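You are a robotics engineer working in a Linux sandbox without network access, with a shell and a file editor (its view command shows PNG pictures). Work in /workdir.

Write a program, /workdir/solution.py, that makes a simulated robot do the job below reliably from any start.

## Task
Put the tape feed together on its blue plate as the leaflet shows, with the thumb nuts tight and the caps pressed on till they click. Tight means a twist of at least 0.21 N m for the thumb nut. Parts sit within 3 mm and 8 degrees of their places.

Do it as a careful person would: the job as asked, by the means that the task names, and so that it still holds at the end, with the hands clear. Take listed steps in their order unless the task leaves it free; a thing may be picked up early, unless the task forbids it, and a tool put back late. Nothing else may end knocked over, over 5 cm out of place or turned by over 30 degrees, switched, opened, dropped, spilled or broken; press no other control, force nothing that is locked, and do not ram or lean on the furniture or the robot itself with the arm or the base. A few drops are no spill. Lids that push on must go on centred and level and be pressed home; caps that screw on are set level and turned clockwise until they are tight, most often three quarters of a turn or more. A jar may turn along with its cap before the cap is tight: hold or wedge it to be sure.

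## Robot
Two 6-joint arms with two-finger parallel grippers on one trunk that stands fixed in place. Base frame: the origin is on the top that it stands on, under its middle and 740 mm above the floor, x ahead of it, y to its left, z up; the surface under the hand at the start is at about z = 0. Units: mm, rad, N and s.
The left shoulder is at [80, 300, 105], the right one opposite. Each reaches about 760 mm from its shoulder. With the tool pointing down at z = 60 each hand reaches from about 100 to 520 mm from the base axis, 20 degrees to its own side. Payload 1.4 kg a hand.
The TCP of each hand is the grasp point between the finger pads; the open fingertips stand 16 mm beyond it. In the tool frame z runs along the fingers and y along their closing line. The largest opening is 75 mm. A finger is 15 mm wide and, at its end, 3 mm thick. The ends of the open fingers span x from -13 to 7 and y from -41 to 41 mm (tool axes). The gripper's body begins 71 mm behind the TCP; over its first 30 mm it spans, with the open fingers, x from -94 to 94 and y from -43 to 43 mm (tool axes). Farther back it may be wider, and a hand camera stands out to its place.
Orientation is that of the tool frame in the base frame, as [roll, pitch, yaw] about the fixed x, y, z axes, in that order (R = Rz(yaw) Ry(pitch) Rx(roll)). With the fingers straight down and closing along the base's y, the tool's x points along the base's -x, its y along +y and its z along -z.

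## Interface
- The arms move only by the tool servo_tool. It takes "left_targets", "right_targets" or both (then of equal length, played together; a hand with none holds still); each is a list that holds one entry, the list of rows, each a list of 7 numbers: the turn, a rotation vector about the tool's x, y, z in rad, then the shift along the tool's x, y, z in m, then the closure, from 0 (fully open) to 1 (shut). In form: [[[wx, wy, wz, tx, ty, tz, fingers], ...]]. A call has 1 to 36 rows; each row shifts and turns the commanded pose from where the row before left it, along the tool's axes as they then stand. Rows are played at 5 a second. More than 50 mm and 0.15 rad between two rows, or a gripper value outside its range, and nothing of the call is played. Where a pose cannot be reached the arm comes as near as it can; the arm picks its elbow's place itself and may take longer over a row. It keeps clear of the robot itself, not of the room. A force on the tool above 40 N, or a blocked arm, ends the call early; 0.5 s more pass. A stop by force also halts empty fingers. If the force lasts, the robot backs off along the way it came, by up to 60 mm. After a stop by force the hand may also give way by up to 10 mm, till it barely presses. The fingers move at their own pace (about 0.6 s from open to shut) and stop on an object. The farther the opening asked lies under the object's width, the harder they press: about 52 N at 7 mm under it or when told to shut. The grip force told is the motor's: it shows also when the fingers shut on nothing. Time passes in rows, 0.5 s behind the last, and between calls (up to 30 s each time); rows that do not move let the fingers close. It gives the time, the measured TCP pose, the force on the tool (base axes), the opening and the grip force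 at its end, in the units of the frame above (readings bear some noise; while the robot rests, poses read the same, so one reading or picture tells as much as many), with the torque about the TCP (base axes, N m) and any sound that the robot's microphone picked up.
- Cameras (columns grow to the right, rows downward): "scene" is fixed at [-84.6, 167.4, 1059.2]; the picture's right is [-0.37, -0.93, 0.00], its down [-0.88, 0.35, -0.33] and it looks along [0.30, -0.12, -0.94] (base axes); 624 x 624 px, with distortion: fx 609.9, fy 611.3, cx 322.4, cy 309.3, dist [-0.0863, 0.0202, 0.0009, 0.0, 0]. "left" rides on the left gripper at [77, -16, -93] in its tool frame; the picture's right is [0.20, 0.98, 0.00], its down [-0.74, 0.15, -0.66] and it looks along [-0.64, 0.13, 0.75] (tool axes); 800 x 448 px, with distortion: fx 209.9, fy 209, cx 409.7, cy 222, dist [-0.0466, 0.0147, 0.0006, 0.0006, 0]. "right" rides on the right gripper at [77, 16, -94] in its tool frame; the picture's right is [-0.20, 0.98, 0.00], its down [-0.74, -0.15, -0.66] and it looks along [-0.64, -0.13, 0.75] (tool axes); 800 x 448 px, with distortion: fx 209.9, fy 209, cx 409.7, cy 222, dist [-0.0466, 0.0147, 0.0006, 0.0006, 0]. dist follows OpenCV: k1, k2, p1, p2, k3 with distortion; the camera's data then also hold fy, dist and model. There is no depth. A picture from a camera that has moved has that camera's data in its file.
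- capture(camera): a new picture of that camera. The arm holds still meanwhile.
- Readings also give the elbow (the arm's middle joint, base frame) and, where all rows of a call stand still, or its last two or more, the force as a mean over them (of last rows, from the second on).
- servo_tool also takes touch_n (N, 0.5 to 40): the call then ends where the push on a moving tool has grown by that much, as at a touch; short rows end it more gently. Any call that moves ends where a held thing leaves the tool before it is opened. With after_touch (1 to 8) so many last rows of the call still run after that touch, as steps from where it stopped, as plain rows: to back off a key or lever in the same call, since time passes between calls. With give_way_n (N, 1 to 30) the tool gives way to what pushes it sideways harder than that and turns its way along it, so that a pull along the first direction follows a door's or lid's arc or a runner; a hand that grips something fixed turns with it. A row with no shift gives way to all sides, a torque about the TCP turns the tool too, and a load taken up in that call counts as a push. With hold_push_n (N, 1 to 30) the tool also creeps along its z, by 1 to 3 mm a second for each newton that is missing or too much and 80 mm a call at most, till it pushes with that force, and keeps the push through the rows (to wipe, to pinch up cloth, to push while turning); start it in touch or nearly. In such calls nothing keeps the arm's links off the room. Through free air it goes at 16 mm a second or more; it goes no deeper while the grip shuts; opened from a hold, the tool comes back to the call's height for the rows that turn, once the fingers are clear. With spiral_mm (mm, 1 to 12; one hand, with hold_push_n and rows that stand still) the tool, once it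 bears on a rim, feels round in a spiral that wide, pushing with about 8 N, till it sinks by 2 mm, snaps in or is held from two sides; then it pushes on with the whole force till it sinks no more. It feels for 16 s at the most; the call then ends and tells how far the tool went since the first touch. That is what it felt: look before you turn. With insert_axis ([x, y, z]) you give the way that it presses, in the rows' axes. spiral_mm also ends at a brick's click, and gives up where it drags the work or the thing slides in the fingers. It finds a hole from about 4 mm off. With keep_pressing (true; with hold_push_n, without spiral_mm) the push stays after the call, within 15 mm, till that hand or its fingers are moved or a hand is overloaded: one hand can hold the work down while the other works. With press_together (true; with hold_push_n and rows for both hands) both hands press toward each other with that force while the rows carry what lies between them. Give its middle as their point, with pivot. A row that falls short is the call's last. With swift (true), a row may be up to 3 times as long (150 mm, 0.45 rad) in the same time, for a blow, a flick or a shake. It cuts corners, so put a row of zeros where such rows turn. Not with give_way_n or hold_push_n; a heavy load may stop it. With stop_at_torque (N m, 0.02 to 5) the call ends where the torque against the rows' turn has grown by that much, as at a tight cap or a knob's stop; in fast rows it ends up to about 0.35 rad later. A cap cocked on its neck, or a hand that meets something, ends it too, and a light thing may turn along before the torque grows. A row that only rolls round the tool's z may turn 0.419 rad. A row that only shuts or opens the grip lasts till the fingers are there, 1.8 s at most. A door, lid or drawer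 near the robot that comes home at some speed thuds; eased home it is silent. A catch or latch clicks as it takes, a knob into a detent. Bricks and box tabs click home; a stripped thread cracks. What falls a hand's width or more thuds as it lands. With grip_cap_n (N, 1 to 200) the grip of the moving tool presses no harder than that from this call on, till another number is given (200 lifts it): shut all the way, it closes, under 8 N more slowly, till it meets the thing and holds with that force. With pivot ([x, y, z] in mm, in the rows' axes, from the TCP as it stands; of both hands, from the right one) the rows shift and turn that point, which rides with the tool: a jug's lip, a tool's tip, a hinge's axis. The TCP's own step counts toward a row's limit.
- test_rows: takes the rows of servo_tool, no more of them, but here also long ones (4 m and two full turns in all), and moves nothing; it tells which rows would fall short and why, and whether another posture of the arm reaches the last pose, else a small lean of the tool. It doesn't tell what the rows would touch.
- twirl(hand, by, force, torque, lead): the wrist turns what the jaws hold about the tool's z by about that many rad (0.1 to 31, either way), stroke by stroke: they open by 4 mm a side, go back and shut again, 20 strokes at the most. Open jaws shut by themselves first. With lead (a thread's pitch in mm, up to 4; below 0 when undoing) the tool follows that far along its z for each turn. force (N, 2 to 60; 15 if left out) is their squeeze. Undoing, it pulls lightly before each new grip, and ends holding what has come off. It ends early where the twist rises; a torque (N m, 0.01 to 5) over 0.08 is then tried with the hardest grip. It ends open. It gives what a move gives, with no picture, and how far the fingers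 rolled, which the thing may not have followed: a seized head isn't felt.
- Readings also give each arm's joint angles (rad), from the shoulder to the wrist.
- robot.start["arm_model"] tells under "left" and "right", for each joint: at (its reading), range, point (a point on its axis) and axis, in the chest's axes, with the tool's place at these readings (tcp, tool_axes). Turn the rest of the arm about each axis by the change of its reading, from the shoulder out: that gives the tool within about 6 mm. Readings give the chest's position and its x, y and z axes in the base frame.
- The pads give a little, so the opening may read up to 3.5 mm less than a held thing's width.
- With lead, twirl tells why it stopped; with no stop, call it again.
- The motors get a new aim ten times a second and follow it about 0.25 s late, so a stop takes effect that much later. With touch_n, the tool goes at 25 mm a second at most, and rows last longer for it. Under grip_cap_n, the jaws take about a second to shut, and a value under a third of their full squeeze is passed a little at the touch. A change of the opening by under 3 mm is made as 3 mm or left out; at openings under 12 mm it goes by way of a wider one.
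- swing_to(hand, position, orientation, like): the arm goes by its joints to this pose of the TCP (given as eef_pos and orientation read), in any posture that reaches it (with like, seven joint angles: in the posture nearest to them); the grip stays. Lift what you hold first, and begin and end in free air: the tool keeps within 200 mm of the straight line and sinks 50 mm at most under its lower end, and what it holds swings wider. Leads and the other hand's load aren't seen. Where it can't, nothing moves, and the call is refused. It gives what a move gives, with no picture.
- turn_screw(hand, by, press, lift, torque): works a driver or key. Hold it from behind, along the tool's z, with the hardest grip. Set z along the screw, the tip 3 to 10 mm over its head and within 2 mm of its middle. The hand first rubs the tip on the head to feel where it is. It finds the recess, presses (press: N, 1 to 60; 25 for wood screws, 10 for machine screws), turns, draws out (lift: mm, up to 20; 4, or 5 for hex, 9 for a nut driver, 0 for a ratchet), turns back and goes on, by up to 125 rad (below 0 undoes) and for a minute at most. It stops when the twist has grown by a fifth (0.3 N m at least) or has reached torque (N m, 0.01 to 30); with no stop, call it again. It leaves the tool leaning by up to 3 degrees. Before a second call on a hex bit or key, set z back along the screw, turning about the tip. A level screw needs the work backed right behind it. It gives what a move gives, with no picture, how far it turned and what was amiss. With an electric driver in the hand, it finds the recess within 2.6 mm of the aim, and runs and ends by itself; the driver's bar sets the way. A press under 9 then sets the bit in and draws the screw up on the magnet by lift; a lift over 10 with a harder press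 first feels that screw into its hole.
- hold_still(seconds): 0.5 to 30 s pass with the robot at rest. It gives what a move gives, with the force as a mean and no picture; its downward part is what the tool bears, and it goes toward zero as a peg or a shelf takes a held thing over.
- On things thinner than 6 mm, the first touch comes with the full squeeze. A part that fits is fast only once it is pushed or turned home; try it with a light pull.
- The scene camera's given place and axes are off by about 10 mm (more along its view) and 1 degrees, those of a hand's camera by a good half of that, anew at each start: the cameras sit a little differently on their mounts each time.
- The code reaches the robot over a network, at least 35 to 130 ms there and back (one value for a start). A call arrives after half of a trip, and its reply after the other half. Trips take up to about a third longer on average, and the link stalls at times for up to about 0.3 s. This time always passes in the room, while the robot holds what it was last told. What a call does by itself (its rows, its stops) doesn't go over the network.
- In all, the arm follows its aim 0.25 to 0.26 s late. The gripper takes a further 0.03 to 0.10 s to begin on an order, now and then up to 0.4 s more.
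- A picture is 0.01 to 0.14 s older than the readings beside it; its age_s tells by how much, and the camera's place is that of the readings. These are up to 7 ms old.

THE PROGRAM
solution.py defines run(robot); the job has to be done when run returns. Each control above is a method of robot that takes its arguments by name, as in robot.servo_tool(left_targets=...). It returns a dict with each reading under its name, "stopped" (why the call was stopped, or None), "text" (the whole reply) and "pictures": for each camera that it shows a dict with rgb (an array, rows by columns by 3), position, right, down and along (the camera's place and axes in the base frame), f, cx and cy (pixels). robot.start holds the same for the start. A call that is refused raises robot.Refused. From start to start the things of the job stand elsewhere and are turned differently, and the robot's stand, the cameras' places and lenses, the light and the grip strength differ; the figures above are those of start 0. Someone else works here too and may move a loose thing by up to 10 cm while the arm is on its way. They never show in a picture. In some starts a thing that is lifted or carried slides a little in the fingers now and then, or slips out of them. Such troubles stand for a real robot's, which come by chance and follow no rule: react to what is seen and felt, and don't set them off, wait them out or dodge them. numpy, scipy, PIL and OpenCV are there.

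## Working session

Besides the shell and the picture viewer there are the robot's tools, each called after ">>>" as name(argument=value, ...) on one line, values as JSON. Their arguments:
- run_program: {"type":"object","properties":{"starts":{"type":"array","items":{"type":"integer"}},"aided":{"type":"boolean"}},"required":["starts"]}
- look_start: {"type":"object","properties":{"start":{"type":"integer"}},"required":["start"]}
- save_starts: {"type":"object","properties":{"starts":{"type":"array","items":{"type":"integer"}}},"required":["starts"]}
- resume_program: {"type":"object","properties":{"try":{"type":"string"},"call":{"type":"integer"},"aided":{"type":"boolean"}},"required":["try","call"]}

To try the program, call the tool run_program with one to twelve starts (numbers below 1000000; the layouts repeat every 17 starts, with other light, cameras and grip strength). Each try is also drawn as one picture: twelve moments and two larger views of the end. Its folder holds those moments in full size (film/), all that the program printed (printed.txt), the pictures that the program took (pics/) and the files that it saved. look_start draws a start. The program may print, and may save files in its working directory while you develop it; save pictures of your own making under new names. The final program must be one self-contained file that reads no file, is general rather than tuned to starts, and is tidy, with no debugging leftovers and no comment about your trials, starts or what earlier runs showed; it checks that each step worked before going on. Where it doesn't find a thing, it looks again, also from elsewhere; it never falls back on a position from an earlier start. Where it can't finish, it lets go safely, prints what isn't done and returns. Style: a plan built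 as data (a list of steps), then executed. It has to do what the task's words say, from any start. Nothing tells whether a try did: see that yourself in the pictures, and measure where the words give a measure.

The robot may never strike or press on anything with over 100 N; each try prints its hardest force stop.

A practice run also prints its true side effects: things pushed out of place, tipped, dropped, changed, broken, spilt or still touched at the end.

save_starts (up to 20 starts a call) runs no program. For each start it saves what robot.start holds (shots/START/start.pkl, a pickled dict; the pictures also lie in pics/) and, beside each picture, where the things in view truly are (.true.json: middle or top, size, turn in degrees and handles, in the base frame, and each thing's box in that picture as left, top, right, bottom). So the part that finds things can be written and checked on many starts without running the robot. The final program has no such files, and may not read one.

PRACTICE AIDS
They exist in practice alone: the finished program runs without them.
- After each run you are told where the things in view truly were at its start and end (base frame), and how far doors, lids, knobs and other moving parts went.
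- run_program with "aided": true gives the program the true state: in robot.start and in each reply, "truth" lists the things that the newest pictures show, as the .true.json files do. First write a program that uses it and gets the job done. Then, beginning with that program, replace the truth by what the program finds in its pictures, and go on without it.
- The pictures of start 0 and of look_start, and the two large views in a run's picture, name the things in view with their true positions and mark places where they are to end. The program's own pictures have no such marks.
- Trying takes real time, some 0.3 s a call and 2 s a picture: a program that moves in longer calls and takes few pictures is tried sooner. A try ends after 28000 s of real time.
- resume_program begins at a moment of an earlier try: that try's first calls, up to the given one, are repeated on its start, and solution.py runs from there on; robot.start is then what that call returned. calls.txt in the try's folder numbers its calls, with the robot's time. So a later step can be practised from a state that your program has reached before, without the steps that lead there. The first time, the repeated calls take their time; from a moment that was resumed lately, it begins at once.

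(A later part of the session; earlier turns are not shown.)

>>> run_program(starts=[136,137,138,139,140,141,142,143,144,145,146,147])

```text
start 136: the program ran to its end; ended at 1195 s after 809 calls; force stops 0; side effects: none; picture: runs/058_start136/film.png
truly, at the start (base frame, mm): brake washer middle [114.0, 108.0, 4.0], turned 109.0 degrees; reel platter middle [285.0, 305.0, 12.0], turned 174.0 degrees; small tape reel middle [453.0, 189.0, 10.0], turned 50.0 degrees; keeper disc middle [464.0, 294.0, 8.0], turned -148.0 degrees; roller bush middle [260.0, -160.0, 5.0], turned 135.0 degrees; roller bush middle [111.0, 37.0, 5.0], turned -130.0 degrees; drive roller middle [477.0, -39.0, 11.0], turned -42.0 degrees; pinch roller middle [417.0, -405.0, 11.0], turned -48.0 degrees; roller bridge middle [239.0, -259.0, 5.0], turned -94.0 degrees; guide roller middle [214.0, 27.0, 12.0], turned 155.0 degrees; guide roller middle [425.0, -146.0, 12.0], turned 112.0 degrees; tape guide middle [495.0, -343.0, 20.0], turned -175.0 degrees; thumb nut middle [340.0, -162.0, 8.0], turned 16.0 degrees; thumb nut middle [479.0, -277.0, 8.0], turned -10.0 degrees; thumb nut middle [191.0, -109.0, 8.0], turned 74.0 degrees; post cap middle [215.0, -201.0, 8.0], turned -176.0 degrees
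truly, at the end (base frame, mm): reel platter middle [380.0, 100.0, 31.0], turned 141.0 degrees; small tape reel middle [380.0, 100.0, 32.0], turned 7.0 degrees; keeper disc middle [379.0, 101.0, 51.0], turned -179.0 degrees; drive roller middle [337.0, -46.0, 33.0], turned -1.0 degrees; pinch roller middle [392.0, -47.0, 33.0], turned 5.0 degrees; roller bridge middle [364.0, -47.0, 50.0], turned -90.0 degrees; guide roller middle [410.0, 8.0, 32.0], turned 163.0 degrees; guide roller middle [317.0, 37.0, 32.0], turned 96.0 degrees; tape guide middle [365.0, -96.0, 32.0], turned -90.0 degrees; thumb nut middle [338.0, -46.0, 62.0], turned -19.0 degrees; thumb nut middle [392.0, -46.0, 62.0], turned -71.0 degrees; thumb nut middle [380.0, 100.0, 66.0], turned 117.0 degrees; post cap middle [317.0, 38.0, 53.0], turned -155.0 degrees; post cap middle [410.0, 8.0, 53.0], turned 124.0 degrees; white mailer left inner wall middle [110.0, -601.0, 2.0], turned to 0.0 degrees (shut 90.0, open 0.0); white mailer left wall top middle [110.0, -635.0, 2.0], turned to 0.0 degrees (shut 90.0, open 0.0)
truly, parts that move: white mailer left inner wall turns from 90 (shut) to 0 (open) degrees: 0 at the start, 0 to 0 on the way, 0 at the end; white mailer left wall top turns from 90 (shut) to 0 (open) degrees: 0 at the start, 0 to 0 on the way, 0 at the end
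The tape feed is put together.

start 137: the program ran to its end; ended at 1258 s after 861 calls; force stops 0; side effects: none; picture: runs/058_start137/film.png
truly, at the start (base frame, mm): brake washer middle [212.0, 48.0, 4.0], turned 107.0 degrees; reel platter middle [175.0, 294.0, 12.0], turned 14.0 degrees; small tape reel middle [481.0, 192.0, 10.0], turned -105.0 degrees; keeper disc middle [389.0, 337.0, 8.0], turned 126.0 degrees; roller bush middle [292.0, -199.0, 5.0], turned 5.0 degrees; roller bush middle [357.0, -321.0, 5.0], turned 95.0 degrees; drive roller middle [489.0, -126.0, 11.0], turned 115.0 degrees; pinch roller middle [221.0, -284.0, 11.0], turned -52.0 degrees; roller bridge middle [540.0, -316.0, 5.0], turned -130.0 degrees; guide roller middle [118.0, 36.0, 12.0], turned -12.0 degrees; guide roller middle [437.0, -205.0, 12.0], turned -166.0 degrees; tape guide middle [238.0, -102.0, 20.0], turned 52.0 degrees; thumb nut middle [280.0, 359.0, 8.0], turned -15.0 degrees; thumb nut middle [142.0, -87.0, 8.0], turned -178.0 degrees; thumb nut middle [155.0, -176.0, 8.0], turned -5.0 degrees; post cap middle [113.0, -38.0, 8.0], turned 72.0 degrees
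truly, at the end (base frame, mm): reel platter middle [380.0, 150.0, 31.0], turned -41.0 degrees; small tape reel middle [380.0, 150.0, 32.0], turned -115.0 degrees; keeper disc middle [380.0, 149.0, 51.0], turned 93.0 degrees; drive roller middle [337.0, 4.0, 33.0], turned 124.0 degrees; pinch roller middle [391.0, 4.0, 33.0], turned 16.0 degrees; roller bridge middle [366.0, 3.0, 50.0], turned -90.0 degrees; guide roller middle [410.0, 58.0, 32.0], turned 110.0 degrees; guide roller middle [317.0, 88.0, 32.0], turned -137.0 degrees; tape guide middle [364.0, -46.0, 32.0], turned 90.0 degrees; thumb nut middle [392.0, 4.0, 62.0], turned 14.0 degrees; thumb nut middle [380.0, 150.0, 66.0], turned -164.0 degrees; thumb nut middle [338.0, 4.0, 62.0], turned 7.0 degrees; post cap middle [410.0, 58.0, 53.0], turned 121.0 degrees; post cap middle [317.0, 88.0, 53.0], turned 2.0 degrees; long partition middle [263.0, 535.0, 17.0], turned -90.0 degrees; white mailer left inner wall middle [110.0, -551.0, 2.0], turned to 0.0 degrees (shut 90.0, open 0.0)
truly, parts that move: white mailer left inner wall turns from 90 (shut) to 0 (open) degrees: 0 at the start, 0 to 0 on the way, 0 at the end
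The tape feed is put together.

start 138: the program ran to its end; ended at 1174 s after 829 calls; force stops 0; side effects: none; picture: runs/058_start138/film.png
truly, at the start (base frame, mm): brake washer middle [439.0, 169.0, 4.0], turned 73.0 degrees; reel platter middle [353.0, 130.0, 12.0], turned 9.0 degrees; small tape reel middle [472.0, 95.0, 10.0], turned -8.0 degrees; keeper disc middle [178.0, 56.0, 8.0], turned -41.0 degrees; roller bush middle [261.0, -172.0, 5.0], turned 165.0 degrees; roller bush middle [478.0, -259.0, 5.0], turned 17.0 degrees; drive roller middle [404.0, -323.0, 11.0], turned 88.0 degrees; pinch roller middle [397.0, -408.0, 11.0], turned -5.0 degrees; roller bridge middle [109.0, -130.0, 5.0], turned -127.0 degrees; guide roller middle [480.0, -169.0, 12.0], turned 54.0 degrees; guide roller middle [480.0, -49.0, 12.0], turned -50.0 degrees; tape guide middle [164.0, -244.0, 20.0], turned -101.0 degrees; thumb nut middle [172.0, -25.0, 8.0], turned -82.0 degrees; thumb nut middle [231.0, -109.0, 8.0], turned -49.0 degrees; thumb nut middle [123.0, 145.0, 8.0], turned 141.0 degrees; post cap middle [315.0, -322.0, 8.0], turned -149.0 degrees
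truly, at the end (base frame, mm): reel platter middle [381.0, 0.0, 31.0], turned -4.0 degrees; small tape reel middle [380.0, 1.0, 32.0], turned -40.0 degrees; keeper disc middle [380.0, 0.0, 51.0], turned -69.0 degrees; drive roller middle [337.0, -147.0, 33.0], turned 90.0 degrees; pinch roller middle [392.0, -146.0, 33.0], turned 70.0 degrees; roller bridge middle [366.0, -146.0, 50.0], turned 90.0 degrees; guide roller middle [410.0, -92.0, 32.0], turned 84.0 degrees; guide roller middle [317.0, -62.0, 32.0], turned -33.0 degrees; tape guide middle [366.0, -196.0, 32.0], turned 90.0 degrees; thumb nut middle [392.0, -146.0, 62.0], turned -146.0 degrees; thumb nut middle [380.0, 0.0, 66.0], turned -82.0 degrees; thumb nut middle [338.0, -146.0, 62.0], turned 70.0 degrees; post cap middle [410.0, -92.0, 53.0], turned -81.0 degrees; post cap middle [317.0, -62.0, 53.0], turned -92.0 degrees; purple sample box middle [235.0, -675.0, 9.0], turned 0.0 degrees; white mailer left inner wall middle [110.0, -701.0, 2.0], turned to 0.0 degrees (shut 90.0, open 0.0)
truly, parts that move: white mailer left inner wall turns from 90 (shut) to 0 (open) degrees: 0 at the start, 0 to 0 on the way, 0 at the end
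The tape feed is put together.

start 139: the program ran to its end; ended at 1154 s after 822 calls; force stops 0; side effects: none; picture: runs/058_start139/film.png
truly, at the start (base frame, mm): brake washer middle [465.0, 323.0, 4.0], turned 92.0 degrees; reel platter middle [340.0, 235.0, 12.0], turned -90.0 degrees; small tape reel middle [486.0, 73.0, 10.0], turned -11.0 degrees; keeper disc middle [203.0, 241.0, 8.0], turned 171.0 degrees; roller bush middle [276.0, -360.0, 5.0], turned 36.0 degrees; roller bush middle [364.0, -182.0, 5.0], turned 89.0 degrees; drive roller middle [198.0, -25.0, 11.0], turned -7.0 degrees; pinch roller middle [455.0, -312.0, 11.0], turned 171.0 degrees; roller bridge middle [448.0, -147.0, 5.0], turned 91.0 degrees; guide roller middle [190.0, 38.0, 12.0], turned -103.0 degrees; guide roller middle [242.0, -252.0, 12.0], turned -162.0 degrees; tape guide middle [203.0, -112.0, 20.0], turned 45.0 degrees; thumb nut middle [459.0, -87.0, 8.0], turned -133.0 degrees; thumb nut middle [494.0, 262.0, 8.0], turned 110.0 degrees; thumb nut middle [469.0, 180.0, 8.0], turned -76.0 degrees; post cap middle [361.0, -249.0, 8.0], turned 53.0 degrees
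truly, at the end (base frame, mm): reel platter middle [380.0, 100.0, 31.0], turned -108.0 degrees; small tape reel middle [379.0, 100.0, 32.0], turned -47.0 degrees; keeper disc middle [380.0, 100.0, 51.0], turned 130.0 degrees; drive roller middle [337.0, -46.0, 33.0], turned -75.0 degrees; pinch roller middle [391.0, -46.0, 33.0], turned -148.0 degrees; roller bridge middle [366.0, -46.0, 50.0], turned 90.0 degrees; guide roller middle [317.0, 38.0, 32.0], turned -86.0 degrees; guide roller middle [410.0, 8.0, 32.0], turned -133.0 degrees; tape guide middle [365.0, -97.0, 32.0], turned 90.0 degrees; thumb nut middle [392.0, -46.0, 62.0], turned -111.0 degrees; thumb nut middle [380.0, 100.0, 66.0], turned 33.0 degrees; thumb nut middle [338.0, -46.0, 62.0], turned -129.0 degrees; post cap middle [410.0, 8.0, 53.0], turned 87.0 degrees; post cap middle [317.0, 38.0, 53.0], turned -63.0 degrees; purple sample box middle [235.0, -575.0, 9.0], turned 0.0 degrees; white mailer left inner wall middle [110.0, -601.0, 2.0], turned to 0.0 degrees (shut 90.0, open 0.0)
truly, parts that move: white mailer left inner wall turns from 90 (shut) to 0 (open) degrees: 0 at the start, 0 to 0 on the way, 0 at the end
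The tape feed is put together.

start 140: the program ran to its end; ended at 1227 s after 797 calls; force stops 0; side effects: none; picture: runs/058_start140/film.png
truly, at the start (base frame, mm): brake washer middle [174.0, 140.0, 4.0], turned 107.0 degrees; reel platter middle [258.0, 248.0, 12.0], turned -106.0 degrees; small tape reel middle [439.0, 81.0, 10.0], turned -88.0 degrees; keeper disc middle [453.0, 181.0, 8.0], turned -105.0 degrees; roller bush middle [264.0, -225.0, 5.0], turned -87.0 degrees; roller bush middle [358.0, -230.0, 5.0], turned -53.0 degrees; drive roller middle [207.0, -330.0, 11.0], turned -14.0 degrees; pinch roller middle [191.0, -184.0, 11.0], turned 130.0 degrees; roller bridge middle [436.0, -136.0, 5.0], turned -26.0 degrees; guide roller middle [507.0, -387.0, 12.0], turned 46.0 degrees; guide roller middle [91.0, -56.0, 12.0], turned -154.0 degrees; tape guide middle [344.0, -377.0, 20.0], turned 2.0 degrees; thumb nut middle [116.0, 221.0, 8.0], turned -52.0 degrees; thumb nut middle [293.0, 160.0, 8.0], turned -94.0 degrees; thumb nut middle [49.0, 74.0, 8.0], turned 177.0 degrees; post cap middle [288.0, -293.0, 8.0], turned 111.0 degrees
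truly, at the end (base frame, mm): reel platter middle [329.0, 50.0, 31.0], turned -135.0 degrees; small tape reel middle [329.0, 51.0, 32.0], turned -116.0 degrees; keeper disc middle [330.0, 51.0, 51.0], turned -129.0 degrees; roller bush middle [289.0, -96.0, 17.0], turned -33.0 degrees; drive roller middle [287.0, -96.0, 33.0], turned 29.0 degrees; pinch roller middle [342.0, -96.0, 33.0], turned 121.0 degrees; roller bridge middle [316.0, -96.0, 50.0], turned -89.0 degrees; guide roller middle [360.0, -42.0, 32.0], turned 100.0 degrees; guide roller middle [267.0, -12.0, 32.0], turned 141.0 degrees; tape guide middle [314.0, -146.0, 32.0], turned 90.0 degrees; thumb nut middle [288.0, -96.0, 62.0], turned -171.0 degrees; thumb nut middle [330.0, 50.0, 66.0], turned -127.0 degrees; thumb nut middle [342.0, -96.0, 62.0], turned 161.0 degrees; post cap middle [360.0, -42.0, 53.0], turned 151.0 degrees; post cap middle [267.0, -12.0, 53.0], turned -80.0 degrees; purple sample box middle [185.0, -625.0, 9.0], turned 0.0 degrees
The tape feed is put together.

start 141: the program ran to its end; ended at 1228 s after 849 calls; force stops 0; side effects: none; picture: runs/058_start141/film.png
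truly, at the start (base frame, mm): brake washer middle [351.0, 324.0, 4.0], turned -32.0 degrees; reel platter middle [340.0, 235.0, 12.0], turned -90.0 degrees; small tape reel middle [449.0, 184.0, 10.0], turned 116.0 degrees; keeper disc middle [463.0, 289.0, 8.0], turned 99.0 degrees; roller bush middle [202.0, -275.0, 5.0], turned 120.0 degrees; roller bush middle [480.0, -44.0, 5.0], turned -17.0 degrees; drive roller middle [206.0, -108.0, 11.0], turned 57.0 degrees; pinch roller middle [331.0, -175.0, 11.0], turned 102.0 degrees; roller bridge middle [533.0, -270.0, 5.0], turned -176.0 degrees; guide roller middle [429.0, -253.0, 12.0], turned -151.0 degrees; guide roller middle [317.0, -383.0, 12.0], turned 34.0 degrees; tape guide middle [102.0, -4.0, 20.0], turned 144.0 degrees; thumb nut middle [236.0, 322.0, 8.0], turned 160.0 degrees; thumb nut middle [255.0, 123.0, 8.0], turned -80.0 degrees; thumb nut middle [148.0, 134.0, 8.0], turned 137.0 degrees; post cap middle [82.0, -149.0, 8.0], turned -126.0 degrees
truly, at the end (base frame, mm): reel platter middle [380.0, 100.0, 31.0], turned -109.0 degrees; keeper disc middle [380.0, 99.0, 51.0], turned 69.0 degrees; drive roller middle [338.0, -47.0, 33.0], turned 17.0 degrees; pinch roller middle [392.0, -46.0, 33.0], turned 112.0 degrees; roller bridge middle [366.0, -47.0, 50.0], turned -90.0 degrees; guide roller middle [410.0, 8.0, 32.0], turned -117.0 degrees; guide roller middle [317.0, 38.0, 32.0], turned 104.0 degrees; tape guide middle [365.0, -96.0, 32.0], turned 90.0 degrees; thumb nut middle [380.0, 100.0, 66.0], turned 89.0 degrees; thumb nut middle [338.0, -46.0, 62.0], turned -76.0 degrees; thumb nut middle [392.0, -46.0, 62.0], turned 74.0 degrees; post cap middle [317.0, 38.0, 53.0],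 turned -122.0 degrees; post cap middle [410.0, 8.0, 53.0], turned -37.0 degrees; white mailer left inner wall middle [110.0, -601.0, 2.0], turned to 0.0 degrees (shut 90.0, open 0.0); long partition middle [229.0, 485.0, 17.0], turned -90.0 degrees; white mailer left wall top middle [110.0, -635.0, 2.0], turned to 0.0 degrees (shut 90.0, open 0.0)
truly, parts that move: white mailer left inner wall turns from 90 (shut) to 0 (open) degrees: 0 at the start, 0 to 0 on the way, 0 at the end; white mailer left wall top turns from 90 (shut) to 0 (open) degrees: 0 at the start, 0 to 0 on the way, 0 at the end
pinch roller on the far axle: the pinch roller is not between the fingers
The tape feed is put together.

start 142: the program ran to its end; ended at 1173 s after 780 calls; force stops 0; side effects: none; picture: runs/058_start142/film.png
truly, at the start (base frame, mm): brake washer middle [278.0, 241.0, 4.0], turned 7.0 degrees; reel platter middle [342.0, 162.0, 12.0], turned 86.0 degrees; small tape reel middle [472.0, -29.0, 10.0], turned 50.0 degrees; keeper disc middle [454.0, 190.0, 8.0], turned -151.0 degrees; roller bush middle [174.0, -237.0, 5.0], turned 72.0 degrees; roller bush middle [245.0, -322.0, 5.0], turned 55.0 degrees; drive roller middle [295.0, -246.0, 11.0], turned -111.0 degrees; pinch roller middle [639.0, -310.0, 11.0], turned 49.0 degrees; roller bridge middle [444.0, -229.0, 5.0], turned -176.0 degrees; guide roller middle [557.0, 260.0, 12.0], turned -161.0 degrees; guide roller middle [122.0, 22.0, 12.0], turned -121.0 degrees; tape guide middle [190.0, -159.0, 20.0], turned -142.0 degrees; thumb nut middle [244.0, 113.0, 8.0], turned -107.0 degrees; thumb nut middle [182.0, 128.0, 8.0], turned 36.0 degrees; thumb nut middle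 [258.0, 186.0, 8.0], turned 159.0 degrees; post cap middle [259.0, -105.0, 8.0], turned -164.0 degrees
truly, at the end (base frame, mm): reel platter middle [379.0, 50.0, 31.0], turned 74.0 degrees; small tape reel middle [380.0, 51.0, 32.0], turned 96.0 degrees; keeper disc middle [380.0, 51.0, 51.0], turned -174.0 degrees; drive roller middle [337.0, -96.0, 33.0], turned -127.0 degrees; pinch roller middle [392.0, -95.0, 33.0], turned 66.0 degrees; roller bridge middle [366.0, -95.0, 50.0], turned 90.0 degrees; guide roller middle [317.0, -12.0, 32.0], turned 138.0 degrees; guide roller middle [410.0, -42.0, 32.0], turned -149.0 degrees; tape guide middle [366.0, -146.0, 32.0], turned 89.0 degrees; thumb nut middle [338.0, -96.0, 62.0], turned -172.0 degrees; thumb nut middle [392.0, -96.0, 62.0], turned -28.0 degrees; thumb nut middle [380.0, 50.0, 66.0], turned 131.0 degrees; post cap middle [317.0, -12.0, 53.0], turned 91.0 degrees; post cap middle [410.0, -42.0, 53.0], turned -124.0 degrees; purple sample box middle [235.0, -625.0, 9.0], turned 0.0 degrees; white mailer left inner wall middle [110.0, -651.0, 2.0], turned to 0.0 degrees (shut 90.0, open 0.0)
truly, parts that move: white mailer left inner wall turns from 90 (shut) to 0 (open) degrees: 0 at the start, 0 to 0 on the way, 0 at the end
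drive roller on the near axle: the drive roller is not where it was seen before
The tape feed is put together.

start 143: the program ran to its end; ended at 1272 s after 835 calls; force stops 0; side effects: none; picture: runs/058_start143/film.png
truly, at the start (base frame, mm): brake washer middle [199.0, 203.0, 4.0], turned 107.0 degrees; reel platter middle [197.0, 330.0, 12.0], turned 50.0 degrees; small tape reel middle [489.0, 149.0, 10.0], turned 84.0 degrees; keeper disc middle [433.0, 291.0, 8.0], turned 88.0 degrees; roller bush middle [241.0, 118.0, 5.0], turned -8.0 degrees; roller bush middle [292.0, -246.0, 5.0], turned -106.0 degrees; drive roller middle [215.0, 36.0, 11.0], turned -90.0 degrees; pinch roller middle [252.0, -89.0, 11.0], turned 134.0 degrees; roller bridge middle [423.0, -203.0, 5.0], turned -37.0 degrees; guide roller middle [480.0, -23.0, 12.0], turned -84.0 degrees; guide roller middle [440.0, -360.0, 12.0], turned 154.0 degrees; tape guide middle [145.0, -158.0, 20.0], turned -13.0 degrees; thumb nut middle [340.0, 344.0, 8.0], turned 110.0 degrees; thumb nut middle [174.0, -79.0, 8.0], turned -3.0 degrees; thumb nut middle [143.0, 46.0, 8.0], turned -131.0 degrees; post cap middle [358.0, -220.0, 8.0], turned 111.0 degrees
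truly, at the end (base frame, mm): reel platter middle [379.0, 150.0, 31.0], turned -20.0 degrees; small tape reel middle [379.0, 149.0, 32.0], turned 62.0 degrees; keeper disc middle [379.0, 150.0, 51.0], turned 64.0 degrees; drive roller middle [338.0, 3.0, 33.0], turned -154.0 degrees; pinch roller middle [392.0, 3.0, 33.0], turned 127.0 degrees; roller bridge middle [366.0, 3.0, 50.0], turned -90.0 degrees; guide roller middle [410.0, 58.0, 32.0], turned -56.0 degrees; guide roller middle [317.0, 88.0, 32.0], turned -139.0 degrees; tape guide middle [364.0, -46.0, 32.0], turned -90.0 degrees; thumb nut middle [338.0, 4.0, 62.0], turned 36.0 degrees; thumb nut middle [380.0, 150.0, 66.0], turned 19.0 degrees; thumb nut middle [392.0, 4.0, 62.0], turned -26.0 degrees; post cap middle [410.0, 58.0, 53.0], turned 142.0 degrees; post cap middle [317.0, 88.0, 53.0], turned 105.0 degrees; long partition middle [229.0, 535.0, 17.0], turned -90.0 degrees; white mailer left inner wall middle [110.0, -551.0, 2.0], turned to 0.0 degrees (shut 90.0, open 0.0)
truly, parts that move: white mailer left lid wing turns from 90 (shut) to 0 (open) degrees: 0 at the start, 0 to 0 on the way, 0 at the end; white mailer left front ear turns from 90 (shut) to 0 (open) degrees: -0 at the start, -0 to -0 on the way, -0 at the end; white mailer left inner wall turns from 90 (shut) to 0 (open) degrees: 0 at the start, 0 to 0 on the way, 0 at the end; white mailer left outer wall turns from 90 (shut) to 0 (open) degrees: -0 at the start, -0 to -0 on the way, -0 at the end; white mailer left wall top turns from 90 (shut) to 0 (open) degrees: 0 at the start, 0 to 0 on the way, 0 at the end
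The tape feed is put together.

start 144: the program ran to its end; ended at 1279 s after 854 calls; force stops 0; side effects: none; picture: runs/058_start144/film.png
truly, at the start (base frame, mm): brake washer middle [310.0, 210.0, 4.0], turned 139.0 degrees; reel platter middle [102.0, 126.0, 12.0], turned -76.0 degrees; small tape reel middle [480.0, -75.0, 10.0], turned -115.0 degrees; keeper disc middle [492.0, 296.0, 8.0], turned -138.0 degrees; roller bush middle [334.0, -179.0, 5.0], turned -169.0 degrees; roller bush middle [444.0, -303.0, 5.0], turned -137.0 degrees; drive roller middle [255.0, -231.0, 11.0], turned -105.0 degrees; pinch roller middle [364.0, -273.0, 11.0], turned -95.0 degrees; roller bridge middle [362.0, -372.0, 5.0], turned 3.0 degrees; guide roller middle [461.0, 198.0, 12.0], turned 153.0 degrees; guide roller middle [246.0, 138.0, 12.0], turned 61.0 degrees; tape guide middle [198.0, -41.0, 20.0], turned -74.0 degrees; thumb nut middle [133.0, -171.0, 8.0], turned 114.0 degrees; thumb nut middle [235.0, -97.0, 8.0], turned 40.0 degrees; thumb nut middle [484.0, 47.0, 8.0], turned -96.0 degrees; post cap middle [516.0, -253.0, 8.0], turned 119.0 degrees
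truly, at the end (base frame, mm): reel platter middle [380.0, 100.0, 31.0], turned -25.0 degrees; small tape reel middle [380.0, 99.0, 32.0], turned -93.0 degrees; keeper disc middle [379.0, 100.0, 51.0], turned -171.0 degrees; drive roller middle [338.0, -47.0, 33.0], turned -113.0 degrees; pinch roller middle [391.0, -46.0, 33.0], turned -94.0 degrees; roller bridge middle [366.0, -47.0, 50.0], turned 90.0 degrees; guide roller middle [410.0, 8.0, 32.0], turned -142.0 degrees; guide roller middle [317.0, 38.0, 32.0], turned 27.0 degrees; tape guide middle [364.0, -95.0, 32.0], turned -90.0 degrees; thumb nut middle [392.0, -46.0, 62.0], turned 106.0 degrees; thumb nut middle [380.0, 100.0, 66.0], turned 89.0 degrees; thumb nut middle [338.0, -46.0, 62.0], turned -168.0 degrees; post cap middle [317.0, 38.0, 53.0], turned 165.0 degrees; post cap middle [410.0, 8.0, 53.0], turned 125.0 degrees; long partition middle [229.0, 485.0, 17.0], turned -90.0 degrees; white mailer left inner wall middle [110.0, -601.0, 2.0], turned to 0.0 degrees (shut 90.0, open 0.0)
truly, parts that move: white mailer left inner wall turns from 90 (shut) to 0 (open) degrees: 0 at the start, 0 to 0 on the way, 0 at the end
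The tape feed is put together.

start 145: the program ran to its end; ended at 1172 s after 779 calls; force stops 0; side effects: none; picture: runs/058_start145/film.png
truly, at the start (base frame, mm): brake washer middle [232.0, 31.0, 4.0], turned 136.0 degrees; reel platter middle [132.0, 76.0, 12.0], turned 15.0 degrees; small tape reel middle [328.0, 271.0, 10.0], turned 118.0 degrees; keeper disc middle [474.0, 284.0, 8.0], turned -136.0 degrees; roller bush middle [558.0, -252.0, 5.0], turned 154.0 degrees; roller bush middle [221.0, -110.0, 5.0], turned 71.0 degrees; drive roller middle [166.0, -250.0, 11.0], turned -112.0 degrees; pinch roller middle [442.0, -195.0, 11.0], turned 89.0 degrees; roller bridge middle [498.0, 116.0, 5.0], turned -7.0 degrees; guide roller middle [174.0, -40.0, 12.0], turned -23.0 degrees; guide roller middle [449.0, -275.0, 12.0], turned 56.0 degrees; tape guide middle [455.0, -139.0, 20.0], turned 82.0 degrees; thumb nut middle [230.0, 313.0, 8.0], turned 138.0 degrees; thumb nut middle [370.0, -191.0, 8.0], turned 74.0 degrees; thumb nut middle [340.0, -263.0, 8.0], turned -44.0 degrees; post cap middle [143.0, -166.0, 8.0], turned 8.0 degrees
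truly, at the end (base frame, mm): reel platter middle [380.0, 101.0, 31.0], turned 55.0 degrees; small tape reel middle [380.0, 102.0, 32.0], turned 93.0 degrees; keeper disc middle [380.0, 101.0, 51.0], turned -167.0 degrees; drive roller middle [338.0, -45.0, 33.0], turned -109.0 degrees; pinch roller middle [392.0, -47.0, 33.0], turned 65.0 degrees; roller bridge middle [365.0, -47.0, 50.0], turned 90.0 degrees; guide roller middle [317.0, 38.0, 32.0], turned 2.0 degrees; guide roller middle [410.0, 8.0, 32.0], turned 105.0 degrees; tape guide middle [366.0, -95.0, 32.0], turned 90.0 degrees; thumb nut middle [380.0, 100.0, 66.0], turned 59.0 degrees; thumb nut middle [338.0, -46.0, 62.0], turned 77.0 degrees; thumb nut middle [392.0, -46.0, 62.0], turned -30.0 degrees; post cap middle [317.0, 38.0, 53.0], turned 34.0 degrees; post cap middle [410.0, 8.0, 53.0], turned 110.0 degrees; long partition middle [229.0, 485.0, 17.0], turned -90.0 degrees; white mailer left inner wall middle [110.0, -601.0, 2.0], turned to 0.0 degrees (shut 90.0, open 0.0)
truly, parts that move: white mailer left inner wall turns from 90 (shut) to 0 (open) degrees: 0 at the start, 0 to 0 on the way, 0 at the end
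The tape feed is put together.

start 146: the program ran to its end; ended at 1217 s after 831 calls; force stops 0; side effects: none; picture: runs/058_start146/film.png
truly, at the start (base frame, mm): brake washer middle [218.0, 172.0, 4.0], turned 10.0 degrees; reel platter middle [315.0, 200.0, 12.0], turned -107.0 degrees; small tape reel middle [172.0, 96.0, 10.0], turned 177.0 degrees; keeper disc middle [466.0, 282.0, 8.0], turned 127.0 degrees; roller bush middle [286.0, -323.0, 5.0], turned 32.0 degrees; roller bush middle [520.0, -329.0, 5.0], turned -122.0 degrees; drive roller middle [288.0, -183.0, 11.0], turned 23.0 degrees; pinch roller middle [491.0, 7.0, 11.0], turned 104.0 degrees; roller bridge middle [513.0, -243.0, 5.0], turned -104.0 degrees; guide roller middle [184.0, 14.0, 12.0], turned -121.0 degrees; guide roller middle [501.0, -149.0, 12.0], turned -1.0 degrees; tape guide middle [637.0, -195.0, 20.0], turned 84.0 degrees; thumb nut middle [261.0, 324.0, 8.0], turned -94.0 degrees; thumb nut middle [481.0, 168.0, 8.0], turned 17.0 degrees; thumb nut middle [362.0, -206.0, 8.0], turned -100.0 degrees; post cap middle [381.0, -295.0, 8.0], turned 77.0 degrees
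truly, at the end (base frame, mm): reel platter middle [379.0, 100.0, 31.0], turned -114.0 degrees; small tape reel middle [380.0, 100.0, 32.0], turned -153.0 degrees; keeper disc middle [379.0, 100.0, 51.0], turned 97.0 degrees; drive roller middle [338.0, -47.0, 33.0], turned -9.0 degrees; pinch roller middle [392.0, -46.0, 33.0], turned 105.0 degrees; roller bridge middle [365.0, -46.0, 50.0], turned -90.0 degrees; guide roller middle [317.0, 38.0, 32.0], turned -100.0 degrees; guide roller middle [410.0, 8.0, 32.0], turned 22.0 degrees; tape guide middle [364.0, -96.0, 32.0], turned 89.0 degrees; thumb nut middle [380.0, 100.0, 66.0], turned -119.0 degrees; thumb nut middle [338.0, -46.0, 62.0], turned -36.0 degrees; thumb nut middle [392.0, -46.0, 62.0], turned -103.0 degrees; post cap middle [317.0, 38.0, 53.0], turned 128.0 degrees; post cap middle [410.0, 8.0, 53.0], turned -76.0 degrees; white mailer left inner wall middle [110.0, -601.0, 2.0], turned to 0.0 degrees (shut 90.0, open 0.0); purple sample box middle [235.0, -575.0, 9.0], turned 0.0 degrees
truly, parts that move: white mailer left inner wall turns from 90 (shut) to 0 (open) degrees: 0 at the start, 0 to 0 on the way, 0 at the end
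The tape feed is put together.

start 147: the program ran to its end; ended at 1314 s after 896 calls; force stops 0; side effects: none; picture: runs/058_start147/film.png
truly, at the start (base frame, mm): brake washer middle [236.0, 4.0, 4.0], turned 152.0 degrees; reel platter middle [186.0, -140.0, 12.0], turned -168.0 degrees; small tape reel middle [481.0, -43.0, 10.0], turned 96.0 degrees; keeper disc middle [240.0, 187.0, 8.0], turned 151.0 degrees; roller bush middle [345.0, -525.0, 5.0], turned -137.0 degrees; roller bush middle [362.0, -430.0, 5.0], turned 60.0 degrees; drive roller middle [570.0, -485.0, 11.0], turned 171.0 degrees; pinch roller middle [269.0, -429.0, 11.0], turned -47.0 degrees; roller bridge middle [428.0, -512.0, 5.0], turned -176.0 degrees; guide roller middle [457.0, -203.0, 12.0], turned 76.0 degrees; guide roller middle [191.0, -260.0, 12.0], turned 17.0 degrees; tape guide middle [602.0, -351.0, 20.0], turned 148.0 degrees; thumb nut middle [290.0, -267.0, 8.0], turned 2.0 degrees; thumb nut middle [359.0, -268.0, 8.0], turned 1.0 degrees; thumb nut middle [199.0, -435.0, 8.0], turned 26.0 degrees; post cap middle [337.0, -331.0, 8.0], turned -13.0 degrees
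truly, at the end (base frame, mm): reel platter middle [379.0, 0.0, 31.0], turned -137.0 degrees; small tape reel middle [379.0, -1.0, 32.0], turned 123.0 degrees; keeper disc middle [380.0, -1.0, 51.0], turned 139.0 degrees; drive roller middle [337.0, -146.0, 33.0], turned -139.0 degrees; pinch roller middle [392.0, -147.0, 33.0], turned 26.0 degrees; roller bridge middle [364.0, -146.0, 50.0], turned -90.0 degrees; guide roller middle [410.0, -92.0, 32.0], turned 123.0 degrees; guide roller middle [317.0, -62.0, 32.0], turned 77.0 degrees; tape guide middle [366.0, -196.0, 32.0], turned 90.0 degrees; thumb nut middle [392.0, -146.0, 62.0], turned 0.0 degrees; thumb nut middle [380.0, 0.0, 66.0], turned 7.0 degrees; thumb nut middle [338.0, -146.0, 62.0], turned 76.0 degrees; post cap middle [410.0, -92.0, 53.0], turned 54.0 degrees; post cap middle [317.0, -62.0, 53.0], turned -178.0 degrees; purple sample box middle [235.0, -675.0, 9.0], turned 0.0 degrees; white mailer left inner wall middle [110.0, -701.0, 2.0], turned to 0.0 degrees (shut 90.0, open 0.0)
truly, parts that move: white mailer left inner wall turns from 90 (shut) to 0 (open) degrees: 0 at the start, 0 to 0 on the way, 0 at the end
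bush on the far axle: the bush slipped out of the fingers
brake washer on the spindle: the brake washer is not between the fingers
The tape feed is put together.
```

```bash
cd /workdir; ls runs/058_start141 runs/058_start141/film; ls runs/058_start141/pics | tail -8
```

```text
runs/058_start141:
calls.txt
film
film.png
pics
printed.txt
solution.py

runs/058_start141/film:
00_0s.png
01_41s.png
02_92s.png
03_128s.png
04_200s.png
05_275s.png
06_426s.png
07_586s.png
08_733s.png
09_861s.png
10_1064s.png
11_1228s.png
827_right.json
827_right.png
834_right.json
834_right.png
837_right.json
837_right.png
907_right.json
907_right.png
```

View /workdir/runs/058_start141/film.png

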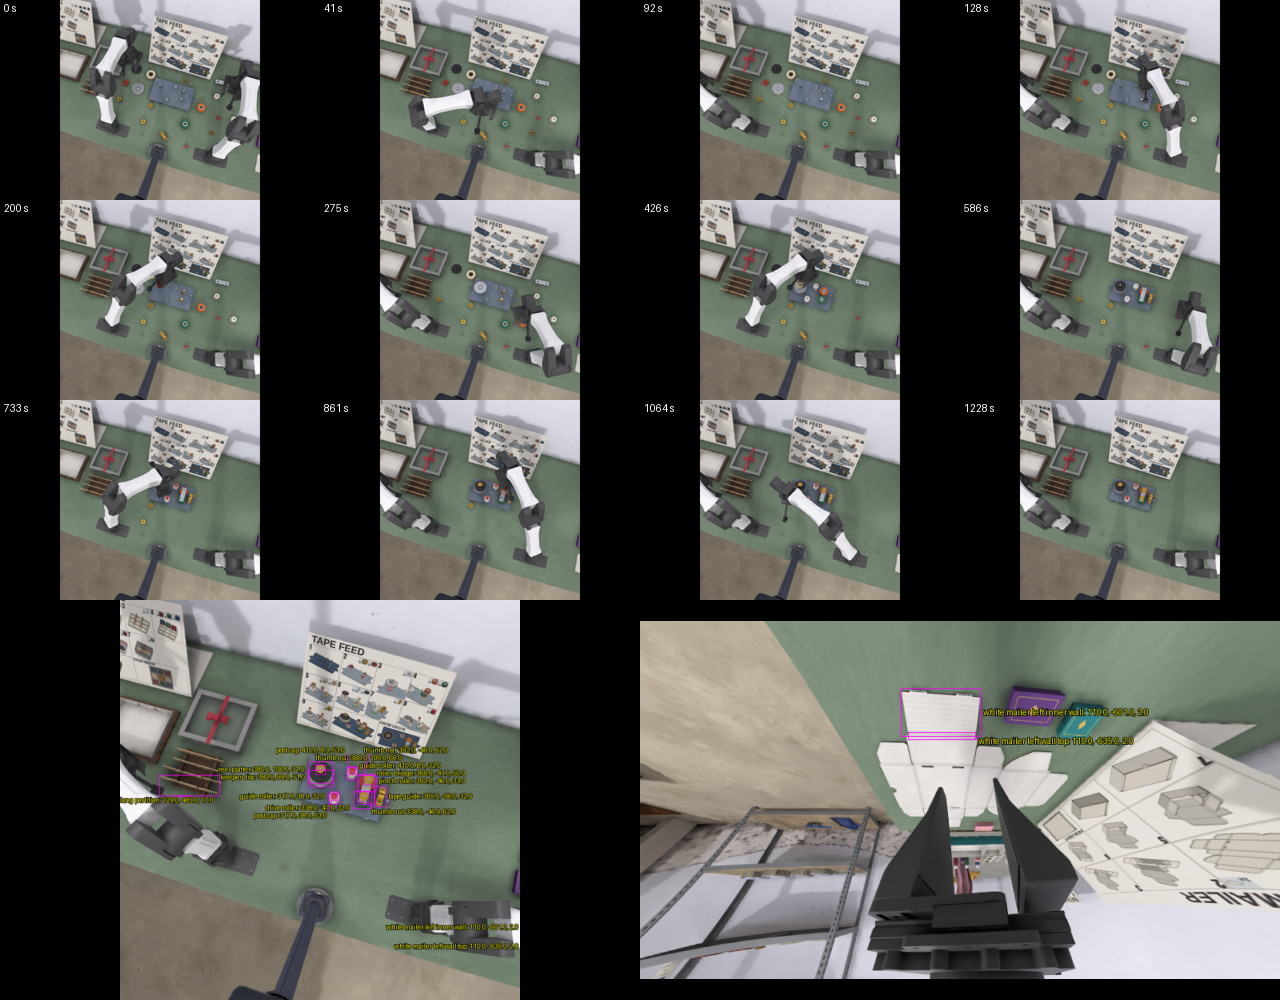

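```bash
cd /workdir; cat > dev/endviews.py <<'E'
import sys,glob,cv2,numpy as np
run=sys.argv[1]; tiles=[]; tops=[]
for d in sorted(glob.glob(f'runs/{run}_start*')):
    pics=sorted([p for p in glob.glob(d+'/pics/*.png') if 'scene' not in p],key=lambda p:int(p.split('/')[-1].split('_')[0]))
    im=cv2.rotate(cv2.imread(pics[-1]),cv2.ROTATE_180)[40:400,130:670]
    im=cv2.resize(im,(480,320),interpolation=cv2.INTER_AREA)
    cv2.putText(im,d.split('start')[-1],(5,22),0,0.7,(0,255,255),2); tiles.append(im)
    im=cv2.imread(sorted(glob.glob(d+'/film/*.png'))[-1]); im=cv2.resize(im,(400,400),interpolation=cv2.INTER_AREA)
    cv2.putText(im,d.split('start')[-1],(5,22),0,0.7,(0,255,255),2); tops.append(im)
while len(tiles)%12: tiles.append(0*tiles[0]); tops.append(0*tops[0])
cv2.imwrite('v/end_hand.png',np.vstack([np.hstack(tiles[i:i+3]) for i in range(0,len(tiles),3)]))
cv2.imwrite('v/end_top.png',np.vstack([np.hstack(tops[i:i+4]) for i in range(0,len(tops),4)]))
E
python dev/endviews.py 058; cat runs/058_start147/printed.txt
```

```text
bush on the far axle: the bush slipped out of the fingers
brake washer on the spindle: the brake washer is not between the fingers
The tape feed is put together.
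```

View /workdir/v/end_hand.png

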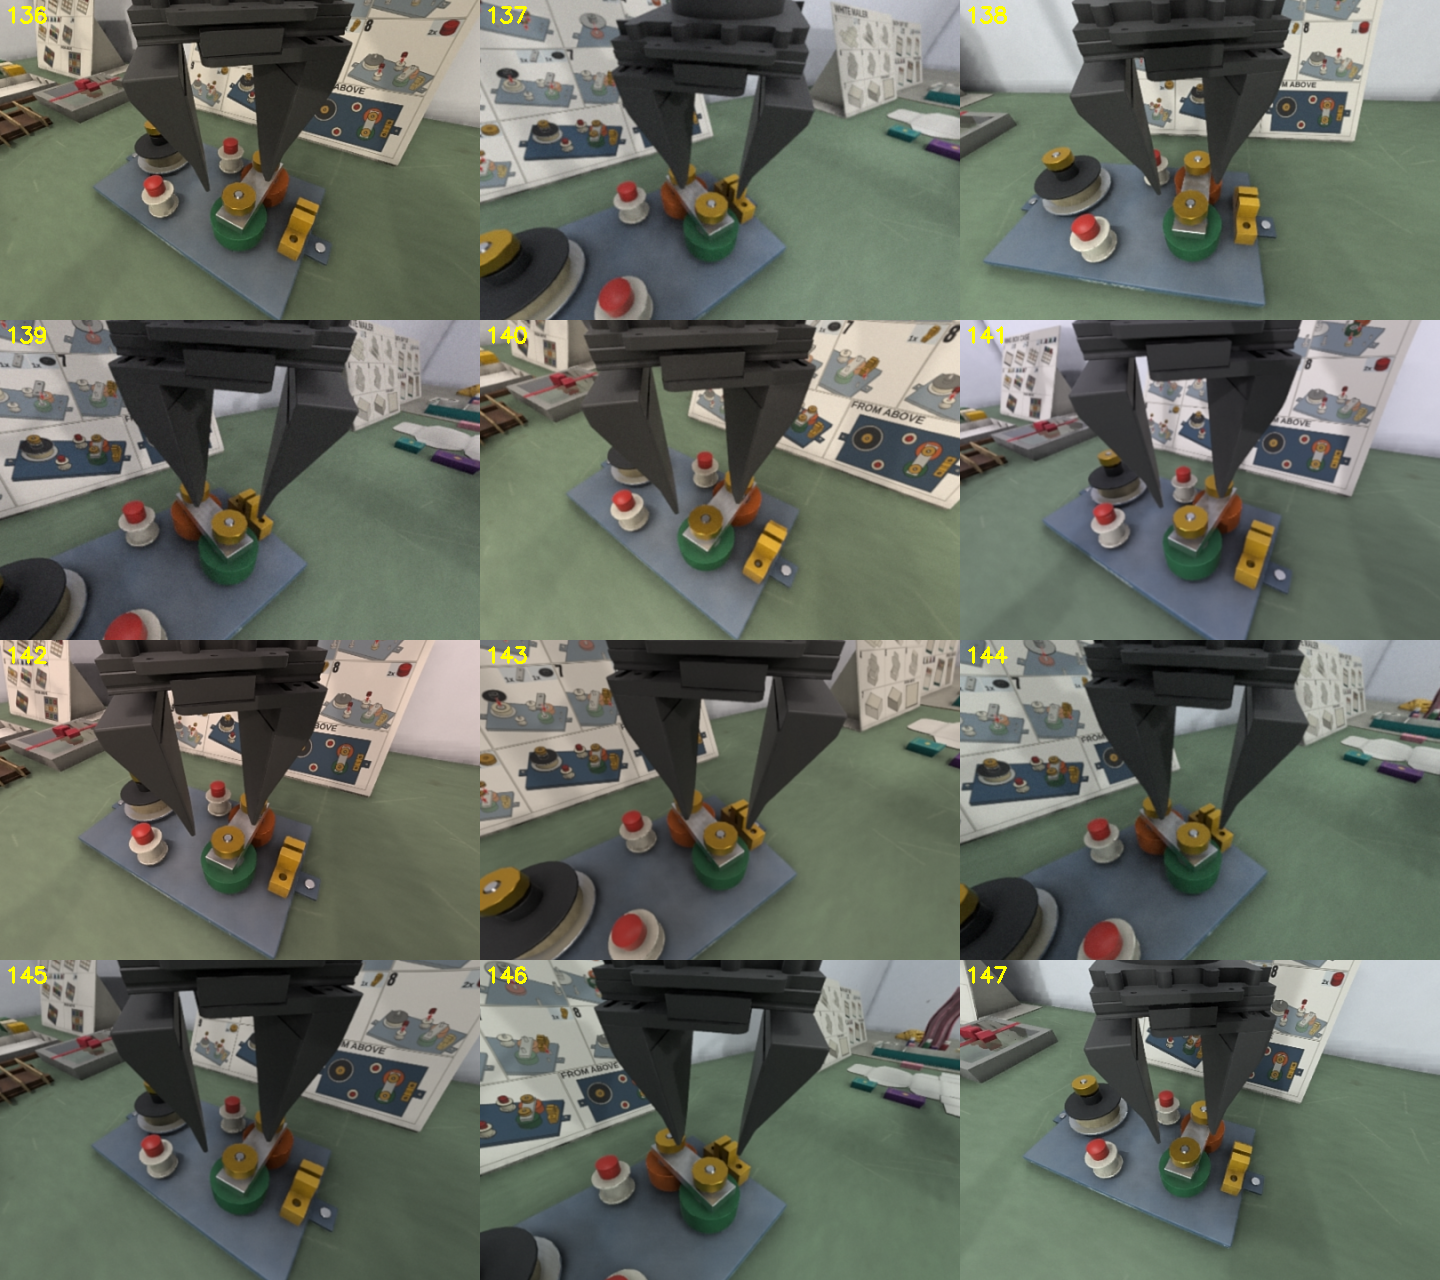

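View /workdir/v/end_top.png

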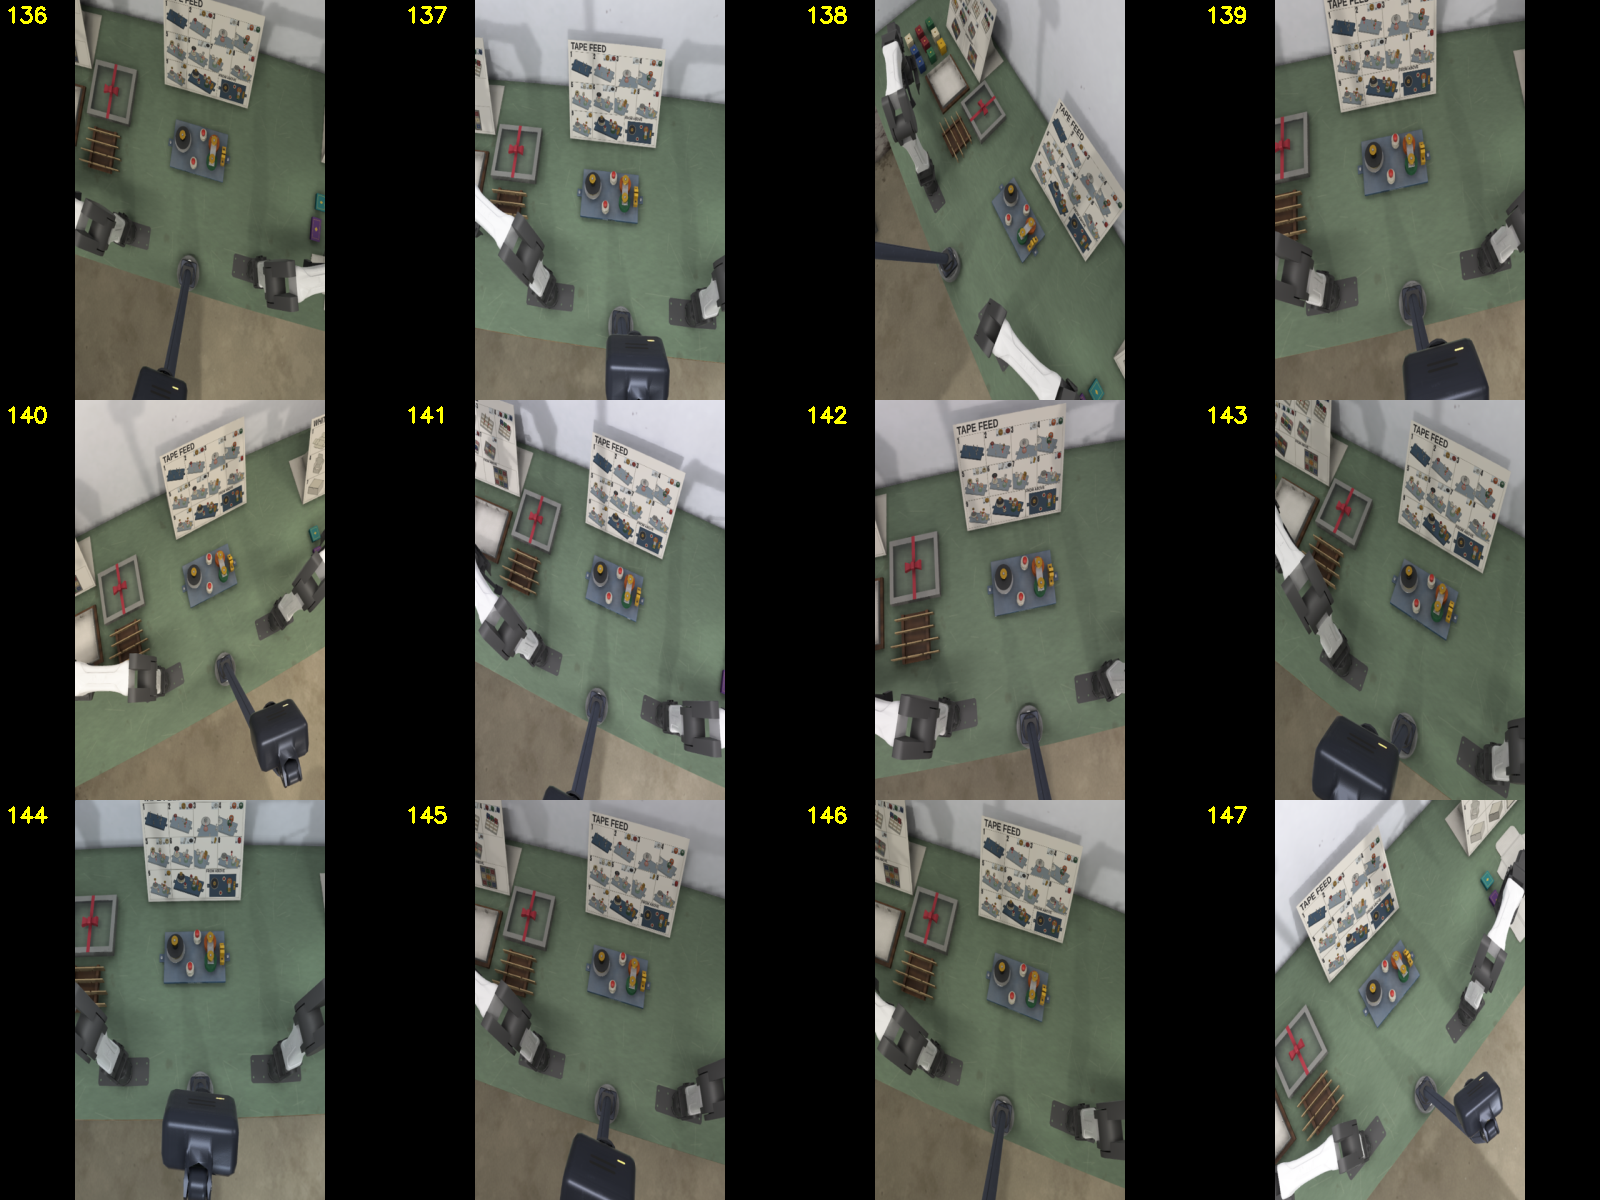

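```bash
cd /workdir; md5sum solution.py
```

```text
7c8363aa2c177fb4fa44ae689eab4abd  solution.py
```

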